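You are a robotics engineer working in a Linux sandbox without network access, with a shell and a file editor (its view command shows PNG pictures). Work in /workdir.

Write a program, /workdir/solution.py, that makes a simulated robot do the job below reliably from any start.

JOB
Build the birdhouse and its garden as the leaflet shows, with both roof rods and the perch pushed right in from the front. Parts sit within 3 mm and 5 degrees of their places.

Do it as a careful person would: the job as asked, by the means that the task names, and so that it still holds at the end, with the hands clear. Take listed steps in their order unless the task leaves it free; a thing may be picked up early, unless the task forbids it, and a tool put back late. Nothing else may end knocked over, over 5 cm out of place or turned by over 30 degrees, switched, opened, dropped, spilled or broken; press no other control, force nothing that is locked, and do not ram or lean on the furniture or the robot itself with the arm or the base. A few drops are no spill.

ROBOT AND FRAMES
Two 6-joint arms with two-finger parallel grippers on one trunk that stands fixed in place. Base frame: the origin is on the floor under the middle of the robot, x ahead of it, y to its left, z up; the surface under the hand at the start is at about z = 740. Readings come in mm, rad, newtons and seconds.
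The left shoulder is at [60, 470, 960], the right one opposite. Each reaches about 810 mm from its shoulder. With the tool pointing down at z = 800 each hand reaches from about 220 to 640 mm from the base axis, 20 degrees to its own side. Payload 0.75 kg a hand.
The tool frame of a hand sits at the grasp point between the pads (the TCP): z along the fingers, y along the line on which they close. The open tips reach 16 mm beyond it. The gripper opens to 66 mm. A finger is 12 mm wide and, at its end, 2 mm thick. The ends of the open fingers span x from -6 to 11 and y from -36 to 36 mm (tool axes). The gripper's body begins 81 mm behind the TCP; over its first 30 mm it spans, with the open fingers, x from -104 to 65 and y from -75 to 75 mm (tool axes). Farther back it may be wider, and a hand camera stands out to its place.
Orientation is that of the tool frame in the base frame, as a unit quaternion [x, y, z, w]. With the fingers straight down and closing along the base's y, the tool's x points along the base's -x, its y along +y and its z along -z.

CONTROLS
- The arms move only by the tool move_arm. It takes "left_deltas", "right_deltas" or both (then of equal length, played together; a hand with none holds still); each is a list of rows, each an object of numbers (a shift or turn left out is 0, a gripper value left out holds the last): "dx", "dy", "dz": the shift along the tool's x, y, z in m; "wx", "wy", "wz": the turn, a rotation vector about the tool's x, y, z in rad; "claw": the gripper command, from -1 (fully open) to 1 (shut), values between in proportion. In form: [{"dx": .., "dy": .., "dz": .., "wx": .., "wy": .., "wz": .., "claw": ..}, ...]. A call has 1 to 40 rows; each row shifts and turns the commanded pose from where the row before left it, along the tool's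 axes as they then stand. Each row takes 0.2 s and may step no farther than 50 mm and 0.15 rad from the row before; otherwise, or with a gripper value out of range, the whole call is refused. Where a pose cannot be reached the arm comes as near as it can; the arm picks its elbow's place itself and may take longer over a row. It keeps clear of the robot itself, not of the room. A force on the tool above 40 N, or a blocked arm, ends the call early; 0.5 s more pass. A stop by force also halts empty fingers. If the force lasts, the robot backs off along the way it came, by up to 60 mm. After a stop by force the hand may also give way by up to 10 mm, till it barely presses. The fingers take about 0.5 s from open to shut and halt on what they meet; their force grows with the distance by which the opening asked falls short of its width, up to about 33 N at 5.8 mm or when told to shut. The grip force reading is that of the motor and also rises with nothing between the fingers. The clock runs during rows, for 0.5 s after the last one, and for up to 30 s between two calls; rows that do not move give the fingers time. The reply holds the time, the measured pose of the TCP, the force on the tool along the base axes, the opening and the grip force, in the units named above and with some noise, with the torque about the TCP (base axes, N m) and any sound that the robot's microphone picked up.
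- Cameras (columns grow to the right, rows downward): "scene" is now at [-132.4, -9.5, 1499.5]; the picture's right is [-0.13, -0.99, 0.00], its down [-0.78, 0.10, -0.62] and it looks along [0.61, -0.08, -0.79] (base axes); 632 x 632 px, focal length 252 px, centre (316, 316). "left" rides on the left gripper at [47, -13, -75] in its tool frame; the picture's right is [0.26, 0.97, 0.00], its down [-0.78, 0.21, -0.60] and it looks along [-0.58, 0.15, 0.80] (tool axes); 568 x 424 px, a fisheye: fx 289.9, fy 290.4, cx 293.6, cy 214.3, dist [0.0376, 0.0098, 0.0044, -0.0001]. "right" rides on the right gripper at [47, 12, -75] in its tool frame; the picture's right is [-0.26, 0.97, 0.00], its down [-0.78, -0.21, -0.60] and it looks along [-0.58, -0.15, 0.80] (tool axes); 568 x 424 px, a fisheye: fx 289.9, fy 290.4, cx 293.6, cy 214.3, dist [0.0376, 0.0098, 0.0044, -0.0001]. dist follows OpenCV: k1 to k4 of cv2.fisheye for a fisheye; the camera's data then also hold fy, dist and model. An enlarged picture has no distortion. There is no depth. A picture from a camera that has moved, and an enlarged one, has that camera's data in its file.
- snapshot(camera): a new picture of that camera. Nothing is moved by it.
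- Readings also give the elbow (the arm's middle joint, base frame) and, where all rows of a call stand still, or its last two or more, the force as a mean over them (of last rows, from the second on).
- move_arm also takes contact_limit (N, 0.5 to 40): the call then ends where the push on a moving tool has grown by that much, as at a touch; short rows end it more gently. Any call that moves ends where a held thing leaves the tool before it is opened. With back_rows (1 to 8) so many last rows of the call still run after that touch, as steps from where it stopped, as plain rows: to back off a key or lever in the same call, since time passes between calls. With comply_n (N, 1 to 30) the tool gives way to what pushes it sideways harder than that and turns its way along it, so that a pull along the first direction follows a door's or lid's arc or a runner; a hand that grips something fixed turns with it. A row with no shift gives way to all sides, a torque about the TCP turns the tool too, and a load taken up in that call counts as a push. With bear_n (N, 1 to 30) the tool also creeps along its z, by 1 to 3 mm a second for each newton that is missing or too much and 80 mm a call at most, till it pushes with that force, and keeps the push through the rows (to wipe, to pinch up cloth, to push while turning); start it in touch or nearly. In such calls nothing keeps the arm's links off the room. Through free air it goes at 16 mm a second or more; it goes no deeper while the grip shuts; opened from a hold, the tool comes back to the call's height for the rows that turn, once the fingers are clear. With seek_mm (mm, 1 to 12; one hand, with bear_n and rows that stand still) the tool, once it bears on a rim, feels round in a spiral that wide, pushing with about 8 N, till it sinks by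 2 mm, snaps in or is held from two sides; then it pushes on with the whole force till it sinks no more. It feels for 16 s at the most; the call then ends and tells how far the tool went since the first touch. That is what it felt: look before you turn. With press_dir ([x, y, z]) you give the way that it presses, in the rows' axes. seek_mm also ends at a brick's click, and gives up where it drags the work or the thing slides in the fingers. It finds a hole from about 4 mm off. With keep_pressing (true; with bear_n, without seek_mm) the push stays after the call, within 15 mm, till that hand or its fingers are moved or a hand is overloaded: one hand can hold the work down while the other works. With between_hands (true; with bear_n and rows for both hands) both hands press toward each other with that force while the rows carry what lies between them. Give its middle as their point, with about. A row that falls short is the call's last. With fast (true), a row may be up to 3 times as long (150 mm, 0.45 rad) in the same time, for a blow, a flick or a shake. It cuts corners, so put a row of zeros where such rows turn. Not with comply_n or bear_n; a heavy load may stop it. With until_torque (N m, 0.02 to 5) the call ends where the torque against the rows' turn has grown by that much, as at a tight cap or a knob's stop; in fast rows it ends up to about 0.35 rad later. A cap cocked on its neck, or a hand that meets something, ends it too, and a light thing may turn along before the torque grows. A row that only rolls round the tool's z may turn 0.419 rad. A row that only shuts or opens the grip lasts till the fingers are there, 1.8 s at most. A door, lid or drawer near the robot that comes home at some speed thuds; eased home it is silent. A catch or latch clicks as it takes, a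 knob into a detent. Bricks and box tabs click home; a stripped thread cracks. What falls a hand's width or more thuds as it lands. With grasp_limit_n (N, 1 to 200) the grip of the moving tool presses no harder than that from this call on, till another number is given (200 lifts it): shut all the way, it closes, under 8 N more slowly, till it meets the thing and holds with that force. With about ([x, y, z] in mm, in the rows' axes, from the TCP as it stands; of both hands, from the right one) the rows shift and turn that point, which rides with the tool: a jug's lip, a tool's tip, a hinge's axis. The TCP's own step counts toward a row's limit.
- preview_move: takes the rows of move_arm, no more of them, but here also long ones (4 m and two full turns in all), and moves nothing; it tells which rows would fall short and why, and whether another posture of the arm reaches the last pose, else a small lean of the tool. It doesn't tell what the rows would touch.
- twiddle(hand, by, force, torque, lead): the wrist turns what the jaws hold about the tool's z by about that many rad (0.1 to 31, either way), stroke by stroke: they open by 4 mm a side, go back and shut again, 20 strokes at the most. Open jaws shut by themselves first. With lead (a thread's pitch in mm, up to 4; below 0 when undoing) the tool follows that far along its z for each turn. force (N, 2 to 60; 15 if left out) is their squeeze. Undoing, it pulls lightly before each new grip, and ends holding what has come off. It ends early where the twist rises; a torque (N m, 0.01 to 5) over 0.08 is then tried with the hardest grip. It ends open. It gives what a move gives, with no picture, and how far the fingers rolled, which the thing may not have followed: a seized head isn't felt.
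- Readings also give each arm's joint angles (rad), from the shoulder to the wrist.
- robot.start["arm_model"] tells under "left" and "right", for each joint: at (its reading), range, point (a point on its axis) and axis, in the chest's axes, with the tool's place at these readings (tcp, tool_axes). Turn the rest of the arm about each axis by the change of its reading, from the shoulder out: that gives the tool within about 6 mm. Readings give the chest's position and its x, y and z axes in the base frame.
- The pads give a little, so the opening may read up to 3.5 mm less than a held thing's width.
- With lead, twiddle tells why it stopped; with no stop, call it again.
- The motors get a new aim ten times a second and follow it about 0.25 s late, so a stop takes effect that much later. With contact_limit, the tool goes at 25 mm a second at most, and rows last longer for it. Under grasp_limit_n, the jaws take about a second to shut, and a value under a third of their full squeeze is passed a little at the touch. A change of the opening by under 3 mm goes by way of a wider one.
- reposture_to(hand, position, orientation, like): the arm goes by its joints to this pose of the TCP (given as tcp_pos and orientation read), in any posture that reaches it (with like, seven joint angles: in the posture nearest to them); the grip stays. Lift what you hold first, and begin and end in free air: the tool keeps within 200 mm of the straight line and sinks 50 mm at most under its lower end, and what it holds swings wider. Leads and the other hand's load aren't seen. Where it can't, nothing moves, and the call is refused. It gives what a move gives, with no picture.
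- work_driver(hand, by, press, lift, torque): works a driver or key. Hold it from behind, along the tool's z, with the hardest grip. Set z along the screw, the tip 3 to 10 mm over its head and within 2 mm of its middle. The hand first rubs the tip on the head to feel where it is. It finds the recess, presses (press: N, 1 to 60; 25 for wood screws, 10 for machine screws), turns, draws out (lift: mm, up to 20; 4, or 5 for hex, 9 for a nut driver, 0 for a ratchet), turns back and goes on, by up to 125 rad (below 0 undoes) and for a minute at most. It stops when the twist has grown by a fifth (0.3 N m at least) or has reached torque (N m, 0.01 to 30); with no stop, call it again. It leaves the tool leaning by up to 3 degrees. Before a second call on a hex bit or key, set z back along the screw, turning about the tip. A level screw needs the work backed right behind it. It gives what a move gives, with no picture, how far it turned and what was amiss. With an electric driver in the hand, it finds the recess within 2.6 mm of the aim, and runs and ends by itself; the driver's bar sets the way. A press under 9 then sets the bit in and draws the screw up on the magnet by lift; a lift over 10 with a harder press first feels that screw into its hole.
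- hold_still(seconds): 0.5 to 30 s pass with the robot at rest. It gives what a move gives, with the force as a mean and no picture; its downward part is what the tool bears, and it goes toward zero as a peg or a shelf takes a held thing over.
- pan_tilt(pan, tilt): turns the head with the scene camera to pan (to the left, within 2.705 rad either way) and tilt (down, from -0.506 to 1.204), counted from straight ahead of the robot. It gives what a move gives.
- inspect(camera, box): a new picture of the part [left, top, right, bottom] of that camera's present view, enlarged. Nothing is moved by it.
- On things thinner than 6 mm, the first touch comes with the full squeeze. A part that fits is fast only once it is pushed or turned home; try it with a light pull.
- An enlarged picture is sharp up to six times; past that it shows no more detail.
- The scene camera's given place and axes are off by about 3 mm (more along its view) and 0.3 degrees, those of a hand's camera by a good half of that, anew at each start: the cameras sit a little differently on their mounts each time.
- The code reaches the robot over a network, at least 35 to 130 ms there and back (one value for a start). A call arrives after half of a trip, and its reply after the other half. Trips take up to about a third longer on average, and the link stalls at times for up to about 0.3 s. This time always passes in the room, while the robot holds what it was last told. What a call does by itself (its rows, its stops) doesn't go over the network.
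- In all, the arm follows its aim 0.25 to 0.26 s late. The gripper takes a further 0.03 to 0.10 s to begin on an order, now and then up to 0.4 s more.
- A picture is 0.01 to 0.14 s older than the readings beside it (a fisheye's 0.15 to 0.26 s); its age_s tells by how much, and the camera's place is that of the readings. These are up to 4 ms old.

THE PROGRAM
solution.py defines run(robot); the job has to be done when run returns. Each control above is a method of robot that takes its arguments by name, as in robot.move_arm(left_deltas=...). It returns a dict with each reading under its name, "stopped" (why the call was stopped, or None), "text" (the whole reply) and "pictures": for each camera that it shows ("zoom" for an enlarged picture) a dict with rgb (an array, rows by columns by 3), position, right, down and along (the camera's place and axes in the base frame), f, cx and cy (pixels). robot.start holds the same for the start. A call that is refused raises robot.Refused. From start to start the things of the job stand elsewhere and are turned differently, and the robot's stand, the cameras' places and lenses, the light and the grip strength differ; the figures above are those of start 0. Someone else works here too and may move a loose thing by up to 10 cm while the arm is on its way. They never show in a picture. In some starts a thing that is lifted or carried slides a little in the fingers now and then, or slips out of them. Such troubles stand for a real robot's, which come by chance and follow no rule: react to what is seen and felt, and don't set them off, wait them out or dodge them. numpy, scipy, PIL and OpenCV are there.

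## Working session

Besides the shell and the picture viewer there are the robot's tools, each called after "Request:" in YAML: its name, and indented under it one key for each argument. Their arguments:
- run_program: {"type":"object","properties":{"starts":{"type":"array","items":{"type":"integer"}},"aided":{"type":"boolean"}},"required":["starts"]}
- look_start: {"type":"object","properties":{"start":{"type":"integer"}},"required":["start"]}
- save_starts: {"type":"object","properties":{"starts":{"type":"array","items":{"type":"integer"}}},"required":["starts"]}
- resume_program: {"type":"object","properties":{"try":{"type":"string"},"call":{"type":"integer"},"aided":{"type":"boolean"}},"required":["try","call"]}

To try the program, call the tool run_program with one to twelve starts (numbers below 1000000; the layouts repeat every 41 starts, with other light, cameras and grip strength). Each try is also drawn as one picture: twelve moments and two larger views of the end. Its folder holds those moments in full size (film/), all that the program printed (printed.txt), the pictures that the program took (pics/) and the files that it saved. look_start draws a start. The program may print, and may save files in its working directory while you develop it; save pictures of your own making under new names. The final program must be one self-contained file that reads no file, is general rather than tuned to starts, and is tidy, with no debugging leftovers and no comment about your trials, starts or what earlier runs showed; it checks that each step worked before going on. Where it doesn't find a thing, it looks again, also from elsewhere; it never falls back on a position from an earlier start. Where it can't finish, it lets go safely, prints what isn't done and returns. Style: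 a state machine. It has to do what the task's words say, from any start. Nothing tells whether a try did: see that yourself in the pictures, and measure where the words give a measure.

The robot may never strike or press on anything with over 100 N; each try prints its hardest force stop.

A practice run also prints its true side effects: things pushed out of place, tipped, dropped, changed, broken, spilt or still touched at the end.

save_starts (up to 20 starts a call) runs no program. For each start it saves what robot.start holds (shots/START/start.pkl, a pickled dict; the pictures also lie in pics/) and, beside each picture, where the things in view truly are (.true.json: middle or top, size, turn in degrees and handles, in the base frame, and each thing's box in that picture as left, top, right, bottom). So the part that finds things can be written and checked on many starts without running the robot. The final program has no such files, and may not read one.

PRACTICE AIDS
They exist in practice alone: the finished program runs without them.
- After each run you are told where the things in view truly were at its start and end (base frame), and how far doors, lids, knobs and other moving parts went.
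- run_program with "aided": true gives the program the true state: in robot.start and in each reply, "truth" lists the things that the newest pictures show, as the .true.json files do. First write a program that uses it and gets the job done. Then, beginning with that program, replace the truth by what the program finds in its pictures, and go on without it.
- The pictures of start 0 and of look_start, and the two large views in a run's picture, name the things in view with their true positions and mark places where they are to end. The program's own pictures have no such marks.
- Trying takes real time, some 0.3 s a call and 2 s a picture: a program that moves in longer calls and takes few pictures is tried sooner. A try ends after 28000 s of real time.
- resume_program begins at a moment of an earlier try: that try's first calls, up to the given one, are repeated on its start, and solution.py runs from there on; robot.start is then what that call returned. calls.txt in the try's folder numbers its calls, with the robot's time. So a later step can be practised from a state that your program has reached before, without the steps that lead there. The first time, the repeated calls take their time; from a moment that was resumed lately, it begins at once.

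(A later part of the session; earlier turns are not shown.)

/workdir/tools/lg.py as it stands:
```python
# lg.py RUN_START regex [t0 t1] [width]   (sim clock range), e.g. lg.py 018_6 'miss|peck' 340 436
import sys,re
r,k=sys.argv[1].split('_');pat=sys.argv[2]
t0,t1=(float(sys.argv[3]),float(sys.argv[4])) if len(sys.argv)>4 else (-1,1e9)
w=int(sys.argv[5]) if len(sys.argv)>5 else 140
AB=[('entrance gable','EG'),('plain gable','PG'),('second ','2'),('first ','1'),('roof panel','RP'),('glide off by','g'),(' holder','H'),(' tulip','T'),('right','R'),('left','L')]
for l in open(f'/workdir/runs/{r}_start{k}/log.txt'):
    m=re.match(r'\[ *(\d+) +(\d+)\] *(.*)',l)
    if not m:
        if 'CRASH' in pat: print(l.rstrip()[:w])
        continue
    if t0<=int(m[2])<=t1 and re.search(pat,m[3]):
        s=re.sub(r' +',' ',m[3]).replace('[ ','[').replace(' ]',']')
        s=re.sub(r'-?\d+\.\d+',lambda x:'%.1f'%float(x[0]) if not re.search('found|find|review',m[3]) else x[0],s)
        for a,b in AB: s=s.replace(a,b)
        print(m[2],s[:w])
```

```bash
cd /workdir && python3 tools/events.py 026; wc -l /tmp/mc.txt; grep -E 'STUCK|: the|Error' /tmp/mc.txt | sed -E 's/^([0-9]+).*(.{75})$/\1 \2/'
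```

```text
026_20 1957s 564:!pick the perch is not seen where it should be  634:pass(perch) 703:!check the perch does not sit right  871:pecks(first fence) 931:pecks(second fence)
026_21 1771s 211:pecks(plain gable) 340:lean 355:slid(plain gable 0mm 4d) 524:slid(second rod 7mm 2d) 655:jogged
026_22 3208s 381:pecks(ridge) 429:!place the ridge does not go in  460:pecks(ridge) 494:!place the ridge does not go in  528:pecks(ridge) 575:!place the ridge does not go in  605:pecks(ridge) 651:!place the ridge does not go in  711:pass(ridge) 722:surp(ridge 6) 788:pecks(ridge) 842:!place the ridge does not go in  878:pecks(ridge) 928:!place the ridge does not go in  966:pecks(ridge) 1040:!place the ridge does not go in  1044:pass(ridge) 1160:pecks(ridge) 1219:!place the ridge does not go in  1263:pecks(ridge) 1310:!place the ridge does not go in  1347:pecks(ridge) 1418:!place the ridge does not go in  1418:route5
026_23 1658s 260:pass(second wall)
026_24 1637s 260:lean 275:slid(plain gable 0mm 4d) 356:slid(first roof panel 13mm 1d) 356:!place the first roof panel has slid in the fingers  526:!dislodge no hand can bring the perch to its place  544:surp(perch 8) 554:pass(perch)
026_25 1938s 279:lean 293:slid(entrance gable 1mm 4d) 368:slid(first roof panel 8mm 4d) 461:slid(second rod 8mm 5d) 475:says:reach the arm would meet the robot's 492:pecks(second rod) 494:says:reach the arm would meet the robot's 528:!place the second rod does not go in  531:says:reach the arm would meet the robot's 676:pass(perch)
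026_26 1870s 309:lean 330:slid(plain gable 0mm 5d) 370:pass(first wall) 678:pass(perch) 735:gone(garden holder) 905:pecks(second fence)
026_27 2064s 146:slid(plain gable 6mm 0d) 254:lean 314:pass(first wall) 486:slid(second roof panel 6mm 5d) 611:!place the second rod is not seen where it should be  618:!withdraw the second rod is not seen where it should be  647:gone(floor) 754:pass(perch) 982:pecks(second fence)
026_28 1898s 307:pass(first wall) 723:!check the perch does not sit right  736:slid(perch 1mm 3d)
026_29 1746s 106:gone(perch) 266:lean 284:slid(entrance gable 0mm 4d) 326:pass(first wall) 733:gone(garden holder) 813:!dislodge no hand can bring the yellow tulip to its place 
026_30 3401s 214:!place the second wall has slid in the fingers  514:surp(perch 12) 514:!pick the right hand cannot get there in a straight line  550:gone(pink tulip) 595:says:stopped in row 1 (right hand): the held thing left the  595:!arrange the right arm was stopped: stopped in row 1 (right hand): t 682:pass(perch) 756:pecks(perch) 854:!place the first fence has slid in the fingers  941:says:heard: thud, thud 941:!pick the fingers missed the pink tulip  951:gone(pink tulip) 965:!pick the pink tulip is not seen where it should be  973:gone(pink tulip) 986:!pick the pink tulip is not seen where it should be  1051:!dislodge no hand can bring the pink tulip to its place  1191:route4 1197:!pick the pink tulip is not seen where it should be  1205:route4 1212:!pick the pink tulip is not seen where it should be  1212:route5 1312:!pick the pink tulip is not seen where it should be  1364:!dislodge no hand 
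100 /tmp/mc.txt
```

```bash
cd /workdir && python3 tools/lg.py 026_22 'STATE|plan|SETB|SAYS|miss|peck|fit' 325 432 230 | cut -c1-200 | head -60
```

```text
329 fit 60 0.1s ridge 119/70% roofH 80/88% 1RP 81/86% 2RP 66/58% | moved 
329 fit 61 0.1s ridge 121/70% roofH 80/89% 1RP 80/86% 2RP 67/59% | moved 
329 fit 62 0.1s ridge 78/32% roofH 81/87% 1RP 80/86% 2RP 67/59% | moved ridge 5.0mm 4.6d (0.9s)
341 STATE bring call 221
345 STATE place call 222
345 fit 63 0.5s ridge 197/74% floor 94/92% PG 204/94% EG 264/85% 2wall 145/96% 1wall 220/92% | moved floor 2.0mm 0.2d (1.0s), L hand 1.2mm 0.1d (0.8s), EG 0.2mm 3.5d (1.7s)
345 miss ridge [52.4 2.1 0.8] [-1.9 0.4 51.9 0.2 -0.6 0.5] pad [0.7 -0.1 29.9]
355 peck 27 1 [22.1 1.1 0.4]
359 fit 64 0.5s ridge 231/89% floor 89/84% PG 197/92% EG 184/89% 2wall 159/94% 1wall 204/82% | moved EG 0.3mm 4.2d (2.1s)
359 miss ridge [14.3 0.8 0.4] [-0.7 -0.2 14.1 -0.1 0.3 -0.2] pad [0.9 -0.2 30.1]
363 peck 14.6 1 [12.8 0.4 0.3]
365 peck 12.3 1 [11.2 0.5 0.3]
366 fit 65 0.4s ridge 222/88% floor 89/84% PG 195/91% EG 192/84% 2wall 157/94% 1wall 202/82% | moved ridge 1.0mm 1.9d (0.6s), EG 0.3mm 4.2d (2.1s)
366 miss ridge [17.0 1.0 2.] [-0.6 -0.4 15.4 -0.5 1.9 -0.4] pad [1.0 -0.2 30.1]
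370 peck 12.3 2 [10.5 0.7 0.1]
372 peck None 1 [6.8 2.4 0.7]
372 fit 66 0.4s ridge 195/91% floor 86/83% PG 194/92% EG 194/81% 2wall 137/96% 1wall 134/83% | moved ridge 3.7mm 7.2d (1.8s), EG 0.2mm 4.8d (2.3s)
372 miss ridge [11.6 1.9 6.7] [-1.5 0.3 6.2 0.7 6.6 0.3] pad [0.9 -0.3 30.2]
378 fit 67 0.5s ridge 240/86% floor 51/84% PG 187/93% EG 160/79% 2wall 111/94% 1wall 157/96% | moved EG 0.2mm 4.0d (2.0s)
378 miss ridge [16.6 0.3 0.2] [-0.1 -0.2 16.4 0.1 0.2 -0.1] pad [0.9 -0.3 29.9]
381 peck 12.3 3 [12.6 1.3 0.4]
383 fit 68 0.4s ridge 223/88% floor 49/84% PG 189/93% EG 107/40% 2wall 103/95% 1wall 159/95% | moved R hand 1.1mm 0.1d (0.9s)
383 miss ridge [13.6 0.1 0.5] [0.0 -0.1 13.2 -0.0 0.5 -0.0] pad [0.8 -0.2 29.8]
385 peck 12.3 4 [10.5 0.8 0.4]
388 peck None 2 [6.3 3.2 0.8]
388 fit 69 0.5s ridge 198/93% floor 44/86% PG 197/91% EG 127/79% 2wall 103/95% 1wall 120/96% | moved ridge 3.7mm 7.5d (1.9s), EG 0.2mm 3.9d (1.9s)
388 miss ridge [11.8 0.9 6.8] [-0.4 0.5 6.2 0.4 6.8 0.1] pad [0.5 -0.3 29.6]
393 fit 70 0.4s ridge 227/90% floor 25/98% PG 199/94% EG 97/85% 2wall 83/94% 1wall 146/96% | moved EG 0.1mm 4.1d (1.9s)
393 miss ridge [14.3 1.4 0.3] [-1.4 -0.2 14.2 -0.2 0.2 -0.1] pad [0.6 -0.2 29.6]
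398 peck 12.3 5 [12.4 0.7 0.4]
400 fit 71 0.4s ridge 236/88% floor 25/100% PG 203/93% EG 97/85% 2wall 84/95% 1wall 144/96% | moved EG 0.1mm 4.2d (1.9s)
400 miss ridge [14.3 0.7 0.5] [0.1 -0.3 14.1 0.2 0.3 -0.4] pad [0.5 -0.2 29.7]
402 peck 12.3 6 [12.0 0.9 0.3]
404 fit 72 0.4s ridge 234/88% floor 24/100% PG 197/95% EG 99/90% 2wall 82/95% 1wall 144/96% | moved EG 0.1mm 4.2d (1.9s)
404 miss ridge [15.6 0.3 0.9] [-0.1 0.3 14.8 -0.0 0.9 0.0] pad [0.5 -0.2 29.5]
411 peck 12.3 7 [12.9 1.3 0.5]
412 fit 73 0.4s ridge 232/88% floor 23/100% PG 207/94% EG 87/39% 2wall 82/94% 1wall 146/95% | moved 
412 miss ridge [13.3 1.3 0.5] [0.7 -0.7 13.3 0.3 0.1 -0.4] pad [0.5 -0.2 29.5]
416 peck 12.3 8 [12.9 0.7 0.5]
418 fit 74 0.4s ridge 245/88% floor 22/100% PG 204/94% EG 98/84% 2wall 78/94% 1wall 139/96% | moved EG 0.1mm 4.2d (1.9s)
418 miss ridge [17.1 1.1 0.3] [0.3 -0.9 17.0 0.1 -0.1 -0.2] pad [0.4 -0.2 29.6]
422 peck 14.6 2 [12.8 0.5 0.2]
423 fit 75 0.4s ridge 245/86% floor 22/100% PG 208/94% EG 92/40% 2wall 81/94% 1wall 145/95% | moved 
423 miss ridge [16.0 0.9 0.1] [-0.6 -0.6 16.0 -0.0 0.0 0.1] pad [0.4 -0.2 29.6]
429 peck 12.3 9 [11.3 0.7 0.2]
429 SETBACK place the ridge does not go in 
429 STATE recover call 306
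429 STATE withdraw call 306
430 fit 76 0.5s ridge 252/82% floor 23/100% PG 190/92% EG 81/37% 2wall 76/97% 1wall 137/95% | moved 
430 miss ridge [25.4 0.2 1.3] [-0.2 0.1 24.3 -0.0 1.3 -0.1] pad [0.5 -0.2 29.5]
```

```bash
cd /workdir && python3 tools/lg.py 026_22 'STATE|plan|SETB|SAYS|miss|fit|LEAN' 245 330 230 | cut -c1-190 | tail -32; python3 tools/lg.py 026_22 'STATE|plan|SETB|SAYS|found' 650 760 150
```

```text
246 fit 53 0.1s 1wall 300/99% wallH 148/96% | moved 
255 STATE bring call 166
259 STATE place call 167
259 fit 54 0.4s 1wall 275/94% floor 448/90% PG 349/92% EG 553/96% 2wall 241/92% | moved 
259 miss R wall [143.2 1.2 0.4] [1.1 9.6 143.1 -0.3 -0.2 -0.1] pad [0.6 -0.1 80.9]
269 fit 55 0.5s 1wall 257/96% floor 254/96% PG 197/89% EG 647/98% 2wall 136/84% | moved 
269 miss R wall [11.4 0.9 0.2] [-0.1 0.9 11.4 0.2 -0.1 0.0] pad [0.4 -0.1 81.5]
275 fit 56 0.4s 1wall 216/98% floor 234/94% PG 159/91% EG 619/98% 2wall 110/95% | moved 
275 miss R wall [0.6 0.4 0.2] [0.4 -0.1 0.6 0.1 0.1 -0.2] pad [-0.0 0.0 81.9]
275 STATE release call 184
281 STATE check call 187
281 fit 57 0.4s 1wall 267/98% floor 269/90% PG 161/90% EG 646/96% 2wall 141/97% | moved 
281 miss R wall [0.1 0.3 0.2] [0.3 0. 0.1 0.1 0.0 -0.1] pad [-30.4 47.9 9.8]
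281 STATE check_boards call 190
281 STATE choose call 190
281 STATE arrange call 191
281 plan floor -> 3 R cost 1.1 pad [48. -101. 2.] z [-0.1 0.5 -0.9] xz 0.5 flip 1
299 fit 58 0.3s floor 425/88% PG 109/94% EG 509/95% 2wall 54/96% 1wall 80/96% | moved 
310 fit 59 0.3s floor 366/87% PG 6/80% EG 459/95% 2wall 63/98% 1wall 66/98% | moved floor 2.3mm 0.9d (1.5s)
315 STATE choose call 207
315 STATE pick call 208
315 plan ridge -> ridge R cost 1.2 pad [0. 0. 29.] z [0.6 0.0 -0.8] xz 0.6 flip 1
329 fit 60 0.1s ridge 119/70% roofH 80/88% 1RP 81/86% 2RP 66/58% | moved 
329 fit 61 0.1s ridge 121/70% roofH 80/89% 1RP 80/86% 2RP 67/59% | moved 
329 fit 62 0.1s ridge 78/32% roofH 81/87% 1RP 80/86% 2RP 67/59% | moved ridge 5.0mm 4.6d (0.9s)
651 SETBACK place the ridge does not go in 
651 STATE recover call 547
651 STATE withdraw call 547
656 STATE put_down call 553
666 STATE choose call 557
666 STATE seek call 558
681 found ridge [497.45 -330.28 743.21] -135.04 0.97
681 STATE choose call 563
681 STATE arrange call 564
681 STATE choose call 564
681 STATE pick call 565
681 plan ridge -> ridge R cost 7.5 pad [58. 4. 4.] z [0. -0. -1.] xz -0.0 flip 1
711 STATE bring call 576
711 STATE pass_on call 576
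711 plan ridge -> ridge L cost 3.0 pad [0. 0. 29.] z [0.6 -0.8 0.0] xz 0.0 flip 1
741 STATE bring call 594
748 STATE place call 595
```

```bash
cd /workdir && python3 tools/lg.py 026_30 'STATE (arr|seek|disl)|plan|SETB|SAYS|found|review|site|dragged|surprise' 0 150 150 | head -40; echo ...;  python3 tools/lg.py 026_30 'STATE (arr|seek|disl)|plan|SETB|SAYS|found|review|site|dragged|surprise' 500 690 150
```

```text
8 found floor [456.75 25.32 749.] 176.05 0.74
8 found wallH [526.84 319.2 747.5] -12.08 0.95
8 found roofH [519.13 -244.98 749.5] -12.26 0.97
8 found rod rest [328.24 -242.65 754.] -9.31 0.78
8 found gardenH [355.53 301.27 747.51] 5.12 0.94
8 found perch [434.87 -164.12 749.54] 179.57 0.70
8 found pinkT [288.74 -22.75 766.98] 98.52 0.95
8 found yellowT [282.77 259.81 766.32] -0.46 0.94
73 STATE arrange call 39
73 site [394.2 85.0] -63.9 score 12.8 now [47.9] [0. 0. 0. 1. 1.3 1.1 0.7 1. 0.7 0.6 2.6 1.3 0.1 0.2]
73 plan floor -> 8 L cost 0.6 pad [-48. -101. 2.] z [0.3 -0.0 -1.0] xz 0.3 flip 1
93 surprise [-1.1 0.3 -0.6]
107 dragged [447.2 21.6] -141.3 off [7.5 -2.0 0. 0. 0. -2.4]
114 dragged [432.6 42.8] -94.7 off [2.3 -1.5 0. 0. 0. -0.8]
118 dragged [393.4 78.6] -65.8 off [5.4 -3.6 0. 0. 0. -1.9]
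123 plan PG -> back gable L cost 0.0 pad [0. -0. 116.] z [0.1 -0.0 -1.0] xz -0.1 flip 1
131 surprise [1.4 -0.3 -0.4]
...
507 plan perch -> perch R cost 0.4 pad [2. -32. 4.] z [0.2 -0.2 -1.0] xz 0.2 flip 1
514 surprise [7.2 -0.5 -9.6]
514 SETBACK pick the R hand cannot get there in a straight line 
520 STATE arrange call 394
520 site [434.4 58.8] -80.9 score 2.9 now [3.2] [4. 0.7 1.3 0.1 0.1]
520 plan floor -> 2 R cost 4.2 pad [48. -101. 3.] z [-0.3 0.7 -0.7] xz -0.7 flip 1
529 surprise [-0.1 -0.3 0.1]
544 dragged [403.4 80.7] -72.0 off [-26.5 -27.1 0. 0. 0. 8.8]
550 review doubts pinkT 12.00 0.11 0.03
550 review doubts pinkT 81.60 0.11 0.66
550 found pinkT [269.64 -11.4 749.3] -120.73 0.91
550 STATE arrange call 414
550 site [423.4 60.7] -87.0 score 2.7 now [4.4] [4. 0.7 1.3 2.7 0.1]
550 plan floor -> 1 R cost 1.8 pad [48. -101. 3.] z [-0.2 0.7 -0.7] xz -0.7 flip 1
554 surprise [1.6 1.0 -0.2]
557 surprise [-0.2 -0.2 -0.1]
572 dragged [403.4 81.6] -76.0 off [-21.9 -18.9 0. 0. 0. 11.0]
578 STATE arrange call 434
578 site [423.4 61.6] -91.0 score 2.7 now [4.2] [4. 0.7 1.3 2.7 0.1]
578 plan floor -> 1 R cost 1.8 pad [48. -101. 3.] z [-0.2 0.7 -0.7] xz -0.7 flip 1
582 surprise [0.2 1.3 0.3]
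593 dragged [408.3 85.6] -79.9 off [-23.7 -15.5 0. 0. 0. 11.2]
595 SAYS stopped in row 1 (R hand): the held thing L the tool; the commanded pose is now the measured one
595 SETBACK arrange the R arm was stopped: stopped in row 1 (R hand): the held thing L the tool; the commanded pose is now the measured one 
605 STATE arrange call 450
605 site [428.3 85.6] -94.9 score 2.7 now [2.8] [4. 0.7 1.3 2.7 0.1]
605 plan floor -> 1 R cost 2.1 pad [48. -101. 3.] z [-0.1 0.7 -0.7] xz 0.7 flip -1
621 surprise [3.0 -0.1 -0.2]
623 surprise [-0.2 -0.1 0.1]
644 dragged [419.1 99.6] -90.2 off [-13.1 -10.3 0. 0. 0. 4.7]
648 STATE arrange call 477
648 site [419.1 99.6] -90.2 score 1.2 now [1.2] [4. 0.9 1.3 2.7 0.1]
648 plan perch -> perch R cost 6.0 pad [2. 9. 3.] z [0.2 0.2 -0.9] xz 0.3 flip 1
669 surprise [0.0 0.1 -0.5]
682 plan perch -> perch L cost 3.3 pad [-2. -19. -4.] z [-0.4 -0.6 0.7] xz 0.7 flip 1
```

```bash
cd /workdir && python3 tools/lg.py 026_30 '.' 925 968 170 | grep -v learn; ls runs/026_start30/dbg | grep job | awk -F_ '$2>380 && $2<500' | tr '\n' ' '; cat tools/fits.py
```

```text
936 fit 157 0.2s pinkT 204/92% floor 102/60% EG 31/79% 1wall 2/100% perch 46/99% 1fence 23/96% 2fence 137/91% yellowT 83/95% | moved 
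936 surprise [-0.5 -0.2 0.1]
938 g [-0.5 -0.4 0.4] [4.3 4.1 -2.3] 20.4
940 g [0.4 -0.9 -0.7] [2.6 2.8 -1.2] 20.4
940 closed in pinkT [-0.4 0.9 0.7]
941 SAYS heard: thud, thud
941 gripped pinkT 0.1
941 SETBACK pick the fingers missed the pinkT 
941 STATE recover call 682
946 g [-0.4 -0.1 -0.2] [1.2 0.2 -2.6] 3.9
951 STATE choose call 686
951 review doubts pinkT 12.00 0.00 0.00
951 review doubts pinkT 75.00 0.00 0.00
951 find pinkT [(68, 0.47, [551.0, 177.0, 763.0], -108), (56, 0.69, [487.0, 176.0, 766.0], -45), (56, 0.6, [486.0, 177.0, 766.0], 22)]
951 fit 158 0.0s pinkT 14/24% | moved pinkT 2.0mm 2.7d (0.7s)
951 fit 159 0.0s pinkT 10/11% | moved pinkT 1.6mm 2.1d (0.7s)
951 fit 160 0.0s pinkT 13/31% | moved 
951 fit 161 0.0s pinkT 9/28% | moved 
951 fit 162 0.0s pinkT 8/34% | moved 
951 fit 163 0.0s pinkT 11/24% | moved 
951 find pinkT [(73, 0.73, [448.0, 161.0, 803.0], 116), (69, 0.7, [555.0, 186.0, 752.0], -177), (69, 0.51, [531.0, 170.0, 747.0], 16)]
951 fit 164 0.0s pinkT 7/50% | moved pinkT 1.6mm 2.5d (0.7s)
951 fit 165 0.0s pinkT 13/28% | moved pinkT 2.1mm 2.2d (0.6s)
951 fit 166 0.0s pinkT 19/25% | moved 
951 fit 167 0.0s pinkT 18/37% | moved pinkT 1.4mm 3.0d (0.7s)
951 fit 168 0.0s pinkT 15/25% | moved pinkT 2.7mm 2.9d (0.7s)
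951 fit 169 0.0s pinkT 10/30% | moved 
951 fit 170 0.0s pinkT 7/39% | moved 
951 fit 171 0.0s pinkT 9/28% | moved 
951 fit 172 0.0s pinkT 6/35% | moved 
951 fit 173 0.0s pinkT 14/26% | moved 
951 fit 174 0.0s | moved 
951 fit 175 0.0s | moved 
951 STATE pick call 700
951 plan pinkT -> pinkT R cost 4.8 pad [0. 4. -5.] z [-0.5 0.3 -0.8] xz -0.6 flip 1
965 fit 176 0.2s pinkT 185/0% floor 105/59% EG 30/80% 1wall 2/100% perch 46/98% 1fence 22/94% 2fence 177/91% yellowT 83/96% | moved 
965 fit 177 0.4s pinkT 167/1% floor 105/60% EG 30/81% 1wall 2/100% perch 46/98% 1fence 23/92% 2fence 163/95% yellowT 83/95% | moved R hand 1.4mm 0.5d (0.6s), pinkT 4.2mm 5.7d
965 fit 178 0.4s pinkT 176/0% floor 105/61% EG 30/81% 1wall 2/100% perch 46/98% 1fence 23/92% 2fence 160/96% yellowT 83/95% | moved R hand 2.4mm 1.0d (0.5s)
965 SETBACK pick the pinkT is not seen where it should be 
965 STATE recover call 704
job_381_release.pkl job_384_check.pkl job_387_choose.pkl job_388_pick.pkl job_392_recover.pkl job_393_choose.pkl job_394_arrange.pkl job_411_choose.pkl job_414_arrange.pkl job_433_choose.pkl job_434_arrange.pkl job_445_recover.pkl job_449_choose.pkl job_450_arrange.pkl job_476_choose.pkl job_477_arrange.pkl job_477_choose.pkl job_478_pick.pkl job_492_bring.pkl job_492_pass_on.pkl # fits.py RUN_START n n n ... -> v/a.png ; an argument with _ switches the run
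import sys,cv2,numpy as np
ims=[]
for a in sys.argv[1:]:
    if '_' in a: r,k=a.split('_');continue
    ims.append(cv2.imread(f'/workdir/runs/{r}_start{k}/dbg/{int(a):03d}.jpg'))
w=max(i.shape[1] for i in ims)
cv2.imwrite('/workdir/v/a.png',np.vstack([np.pad(i,((0,0),(0,w-i.shape[1]),(0,0))) for i in ims]))
```

```bash
cd /workdir && wc -l src/*.py && cat src/i_job.py
```

```text
   139 src/a_geometry.py
   326 src/b_shapes.py
    82 src/c_world.py
   322 src/d_vision.py
   329 src/e_arm.py
   633 src/f_plan.py
   203 src/g_eyes.py
   259 src/h_hands.py
   326 src/i_job.py
  2619 total
# ---------------------------------------------------------------- the job

# A transfer that costs more than this is a reason to think of sliding the floor.
EASY = 2.5
TRIES_A_GRIP = 4
MOST_SETBACKS, MOST_DRAGS, MOST_PUSHES, MOST_STATES = 9, 14, 12, 400


class Job:
    """The state machine. Each state is a method that returns the next one; a setback leads to `recover`."""

    def __init__(self, robot):
        self.bench = Bench(robot)
        self.world, self.arms, self.eyes = self.bench.world, self.bench.arms, self.bench.eyes
        self.steps = leaflet_steps(self.world["floor"])
        self.seats = [seat for step in self.steps for seat in step]
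        self.boards = [seat for seat in self.seats if seat.name.endswith(("gable", "wall"))]
        self.pins = [seat for seat in self.seats if seat.name.endswith(("rod", "perch"))]
        self.world.homes += [(seat.shape, seat.base, seat.local) for seat in self.seats]
        self.plan, self.trouble, self.failures, self.lost_at = None, None, [], {}
        self.counts = Counter()
        self.bearable = -1

    @property
    def troubles(self):
        return Setback, self.eyes.robot.Refused, ValueError

    def run(self, state):
        for _ in range(MOST_STATES):
            note("state", self, state.__name__)  #DBG
            try:
                state = state()
            except self.troubles as trouble:
                print(f"{state.__name__}: {trouble}")
                log("SETBACK", state.__name__, trouble, "" if isinstance(trouble, Setback) else __import__("traceback").format_exc())  #DBG
                self.counts["setbacks"] += 1
                self.trouble, state = trouble, self.recover
            if state is None or self.counts["setbacks"] > MOST_SETBACKS:
                break
        self.finish()

    def parts_for(self, seat):
        if seat.part is not None:
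            return [seat.part]
        return [part for part in self.world.things.values()
                if part.shape is seat.shape and all(other.part is not part for other in self.seats)]

    def work(self):
        """The open seats in their order, each with a part for it."""
        pairs = {}
        for seat in self.seats:
            if not seat.done:
                pairs[next(part for part in self.parts_for(seat) if part not in pairs)] = seat
        return list(pairs.items())

    def choices(self):
        """The parts and open seats of the leaflet's present step."""
        step = next((step for step in self.steps if not all(seat.done for seat in step)), [])
        return [(part, seat) for seat in step if not seat.done for part in self.parts_for(seat)]

    def wanted(self):
        """The things whose places must be known for the present step."""
        return [self.world[name] for name in BASES] + [part for part, _ in self.choices()]

    def forget(self, thing):
        """Marks a thing's place as unknown, so that it is sought again."""
        if thing.known:
            self.lost_at[thing] = thing.middle
        thing.parent = thing.local = None
        self.unseat(thing)

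    def unseat(self, part):
        for seat in self.seats:
            if seat.part is part:
                seat.part, seat.done = None, False

    def make_room(self):
        """Takes the other arm out of the way of the planned pick."""
        plan = self.plan
        self.bench.watch(plan.arm.other, plan.arm.solve(pick_stages(plan.part.pose @ plan.grip), plan.flip))

    def survey(self):
        """Finds the table and the kit with the arms out of the view."""
        for arm in self.arms:
            self.bench.stand_aside(arm)
        self.eyes.survey()
        self.counts["surveys"] += 1
        return self.choose

    def calibrate(self):
        """Lets each arm learn from its camera where its hand truly is."""
        for arm in self.arms:
            self.bench.stand_aside(arm.other)
            self.bench.calibrate(arm)
        self.counts["calibrations"] += 1
        return self.choose

    def choose(self):
        """Decides what to move next."""
        self.plan = None
        if not self.counts["surveys"]:
            return self.survey
        self.eyes.review()
        choices = self.choices()
        if not all(thing.known for thing in self.wanted()):
            return self.seek
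        if not choices:
            return self.verify
        if not self.counts["calibrations"]:
            return self.calibrate
        self.plan = cheapest(plan_transfer(self.world, self.arms, *choice, self.failures) for choice in choices)
        if self.bearable < np.inf and (self.plan is None or self.plan.cost > self.bearable):
            return self.arrange
        if self.plan is None or self.plan.cost > HANDOVER_COST + 0.5:
            relays = [plan_relay(self.world, self.arms, *choice, self.failures) for choice in choices]
            self.plan = cheapest([self.plan, *relays])
        return self.dislodge if self.plan is None else self.pick

    def seek(self):
        """Looks for a missing thing with the arms aside, then from the hands: where it was last, then all over."""
        thing = next(thing for thing in self.wanted() if thing.local is None)
        for arm in self.arms:
            self.bench.stand_aside(arm)
        self.eyes.review()
        spots = [(arm, (self.world.near_edge + 220, y * arm.sign), 420) for arm in self.arms for y in (300, 40)]
        if thing in self.lost_at:
            spot = self.lost_at[thing]
            spots = [(arm, spot, 330) for arm in sorted(self.arms, key=lambda arm: -arm.sign * spot[1])] + spots
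        for arm, spot, distance in spots:
            if not thing.known and spot[1] * arm.sign > -150:
                with contextlib.suppress(Setback):
                    self.eyes.find(thing, self.bench.scout(arm, spot, distance))
        if not thing.known:
            raise Setback(f"the {thing.name} is nowhere to be seen")
        return self.choose

    def dislodge(self):
        """Pushes a part that no hand can fetch to a better spot."""
        part = self.choices()[0][0]
        self.bearable = -1
        self.counts["pushes"] += 1
        if part.parent is None and self.counts["pushes"] <= MOST_PUSHES:
            self.plan = plan_push(self.world, self.arms, part)
        if self.plan is None:
            self.forget(part)
            raise Setback(f"no hand can bring the {part.name} to its place")
        log("  plan push", part.name, self.plan.slide, self.plan.cost)  #DBG
        self.make_room()
        self.bench.push(self.plan)
        self.forget(part)
        return self.choose

    def arrange(self):
        """Slides the floor toward where the hands reach the coming seats, clearing tulips from its way first."""
        way, tulips = plan_drag(self.world, self.arms, self.work())
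        self.plan = cheapest(plan_parking(self.world, self.arms, tulip, self.failures) for tulip in tulips)
        if self.plan is not None:
            return self.pick
        if not tulips and self.counts["drags"] < MOST_DRAGS:
            self.plan = plan_leg(self.world, self.arms, way, self.failures)
        if self.plan is None:
            self.bearable = np.inf
            return self.choose
        self.counts["drags"] += 1
        note("plan", self.plan)  #DBG
        self.make_room()
        self.bench.drag(self.plan)
        self.bearable = EASY if len(self.plan.slide) == len(way) else -1
        return self.choose

    def pick(self):
        """Takes the part; one that is already in line with its seat is only gripped, to be pushed home."""
        plan = self.plan
        note("plan", plan)  #DBG
        self.make_room()
        self.bench.take(plan)
        if plan.seat.part is not plan.part:
            self.bench.lift(plan.arm)
            return self.bring
        self.unseat(plan.part)
        self.counts[plan.seat] += 1
        miss = plan.seat.miss(plan.part.pose)
        in_line = miss.aside < 3 and miss.turned < 8 * DEG
        return self.place if in_line and self.counts[plan.seat] % 3 and not plan.passes_on else self.withdraw

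    def withdraw(self):
        """Takes the held part out of its seat for a new try; one that sticks is left there."""
        if not self.bench.withdraw(self.plan.arm, self.plan.seat):
            return self.release
        self.eyes.review()
        return self.bring if sum(failed is self.plan for failed in self.failures) < TRIES_A_GRIP else self.put_down

    def bring(self):
        """Carries the part to its seat, if this hand can put it in as it is held."""
        plan = self.plan
        placing = None if plan.passes_on else plan_placing(self.world, plan.arm, plan.seat)
        if placing is None:
            return self.pass_on
        self.bench.bring(plan.arm, plan.seat, *placing)
        return self.place

    def pass_on(self):
        """Gives the part to the other hand, which can bring it to its seat."""
        giving = self.plan._replace(grip=inverse(self.plan.part.local))
        holds = rate_holds(self.world, self.arms, giving.part, giving.seat)
        taking, held_out = plan_handover(self.world, giving, holds)
        if taking is None:
            raise Setback(f"the {giving.part.name} cannot go in as it is held")
        note("plan", taking)  #DBG
        try:
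            self.bench.hand_over(giving, held_out, taking)
        finally:
            if taking.arm.held is not None:
                self.plan = taking
        return self.bring

    def put_down(self):
        """Lays a part that is badly held on the table, to find and pick it afresh."""
        arm, part = self.plan.arm, self.plan.part
        self.bench.set_down(arm)
        self.forget(part)
        return self.choose

    def place(self):
        """Puts the part into its seat."""
        self.bench.insert(self.plan.arm, self.plan.seat)
        return self.release

    def release(self):
        """Lets go of the part in its seat."""
        plan = self.plan
        plan.seat.part = plan.part
        self.bench.let_go(plan.arm, min(plan.width + 6, plan.opening), plan.seat.base)
        return self.check

    def measure(self, seat, millimetres, degrees):
        """Looks whether a seat's part sits within these bounds; if not, the seat is open again."""
        seat.done = False
        self.bench.oversee(seat.part, seat)
        if seat.holds(seat.part.pose, millimetres, degrees):
            seat.part.local, seat.done = seat.local, True

    def check(self):
        """Looks whether the part sits."""
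        seat, self.plan = self.plan.seat, None
        if seat not in self.seats:
            self.bench.oversee(seat.part, seat)
            return self.choose
        self.measure(seat, 2, 1.5 if seat in self.boards else 3.5)
        if not seat.done:
            raise Setback(f"the {seat.name} does not sit right")
        log("DONE", seat.name)  #DBG
        self.counts["setbacks"], self.bearable = 0, EASY
        seat.part.sighted = seat.part.pose
        if seat in self.pins and all(pin.done for pin in self.pins):
            return self.check_pins
        return self.check_boards if seat in self.boards else self.choose

    def check_boards(self):
        """Looks whether the boards that the ridge does not yet tie still stand upright."""
        for seat in self.boards:
            if seat.done and (seat.part.sighted is None or not seat.holds(seat.part.sighted, 2, 1.5)):
                self.measure(seat, 2, 1.5)
                log("LEANS", seat.name, not seat.done)  #DBG
        return self.choose

    def check_pins(self):
        """Looks whether the rods and the perch are still right in, since pushing one jogs the others."""
        for seat in self.pins:
            if self.counts[seat] < 2:
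                self.measure(seat, 1.5, 4)
                log("JOGGED", seat.name, not seat.done)  #DBG
        return self.choose

    def verify(self):
        """Measures every part of the finished house; those that others do not lock can still be put right."""
        for arm in sorted(self.arms, key=lambda arm: norm(arm.hand.pose[:3, 3] - self.world["floor"].middle)):
            self.bench.watch(arm)
        for seat in reversed(self.seats):
            with contextlib.suppress(Unseen):
                self.measure(seat, 2.5, 4.2)
            if not seat.done and seat in self.pins + self.steps[-1]:
                return self.choose
        return None

    def recover(self):
        """Gets the hand out of where it is and forgets what has turned out wrong."""
        plan, bench = self.plan, self.bench
        if isinstance(self.trouble, Unseen) and all(arm.held is not self.trouble.thing for arm in self.arms):
            self.counts[self.trouble.thing] += 1
            if self.counts[self.trouble.thing] % 2 == 0:
                self.forget(self.trouble.thing)
        if plan is None:
            return self.choose
        arm = plan.arm
        self.failures.append(plan)
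        if arm.held is not None and arm.gap < plan.width - 4:
            self.forget(arm.held)
            arm.held = None
        for each in self.arms:
            if each.held is None and each.shut:
                bench.let_go(each, each.gap + 4.5)
            bench.back_off(each)
        if arm.held is not None:
            return self.withdraw
        self.plan = None
        bench.stand_aside(arm)
        return self.choose

    def finish(self):
        """Takes the hands clear and tells what is not done."""
        for arm in self.arms:
            try:
                self.bench.back_off(arm)
                if arm.held is not None:
                    self.bench.set_down(arm)
                self.bench.stand_aside(arm)
            except self.troubles as trouble:
                print(f"finish: {trouble}")
        missing = [seat.name for seat in self.seats if not seat.done]
        print("Not done: " + ", ".join(missing) + "." if missing else "The birdhouse and its garden are built.")


def run(robot):
    job = Job(robot)
    job.run(job.survey)
```

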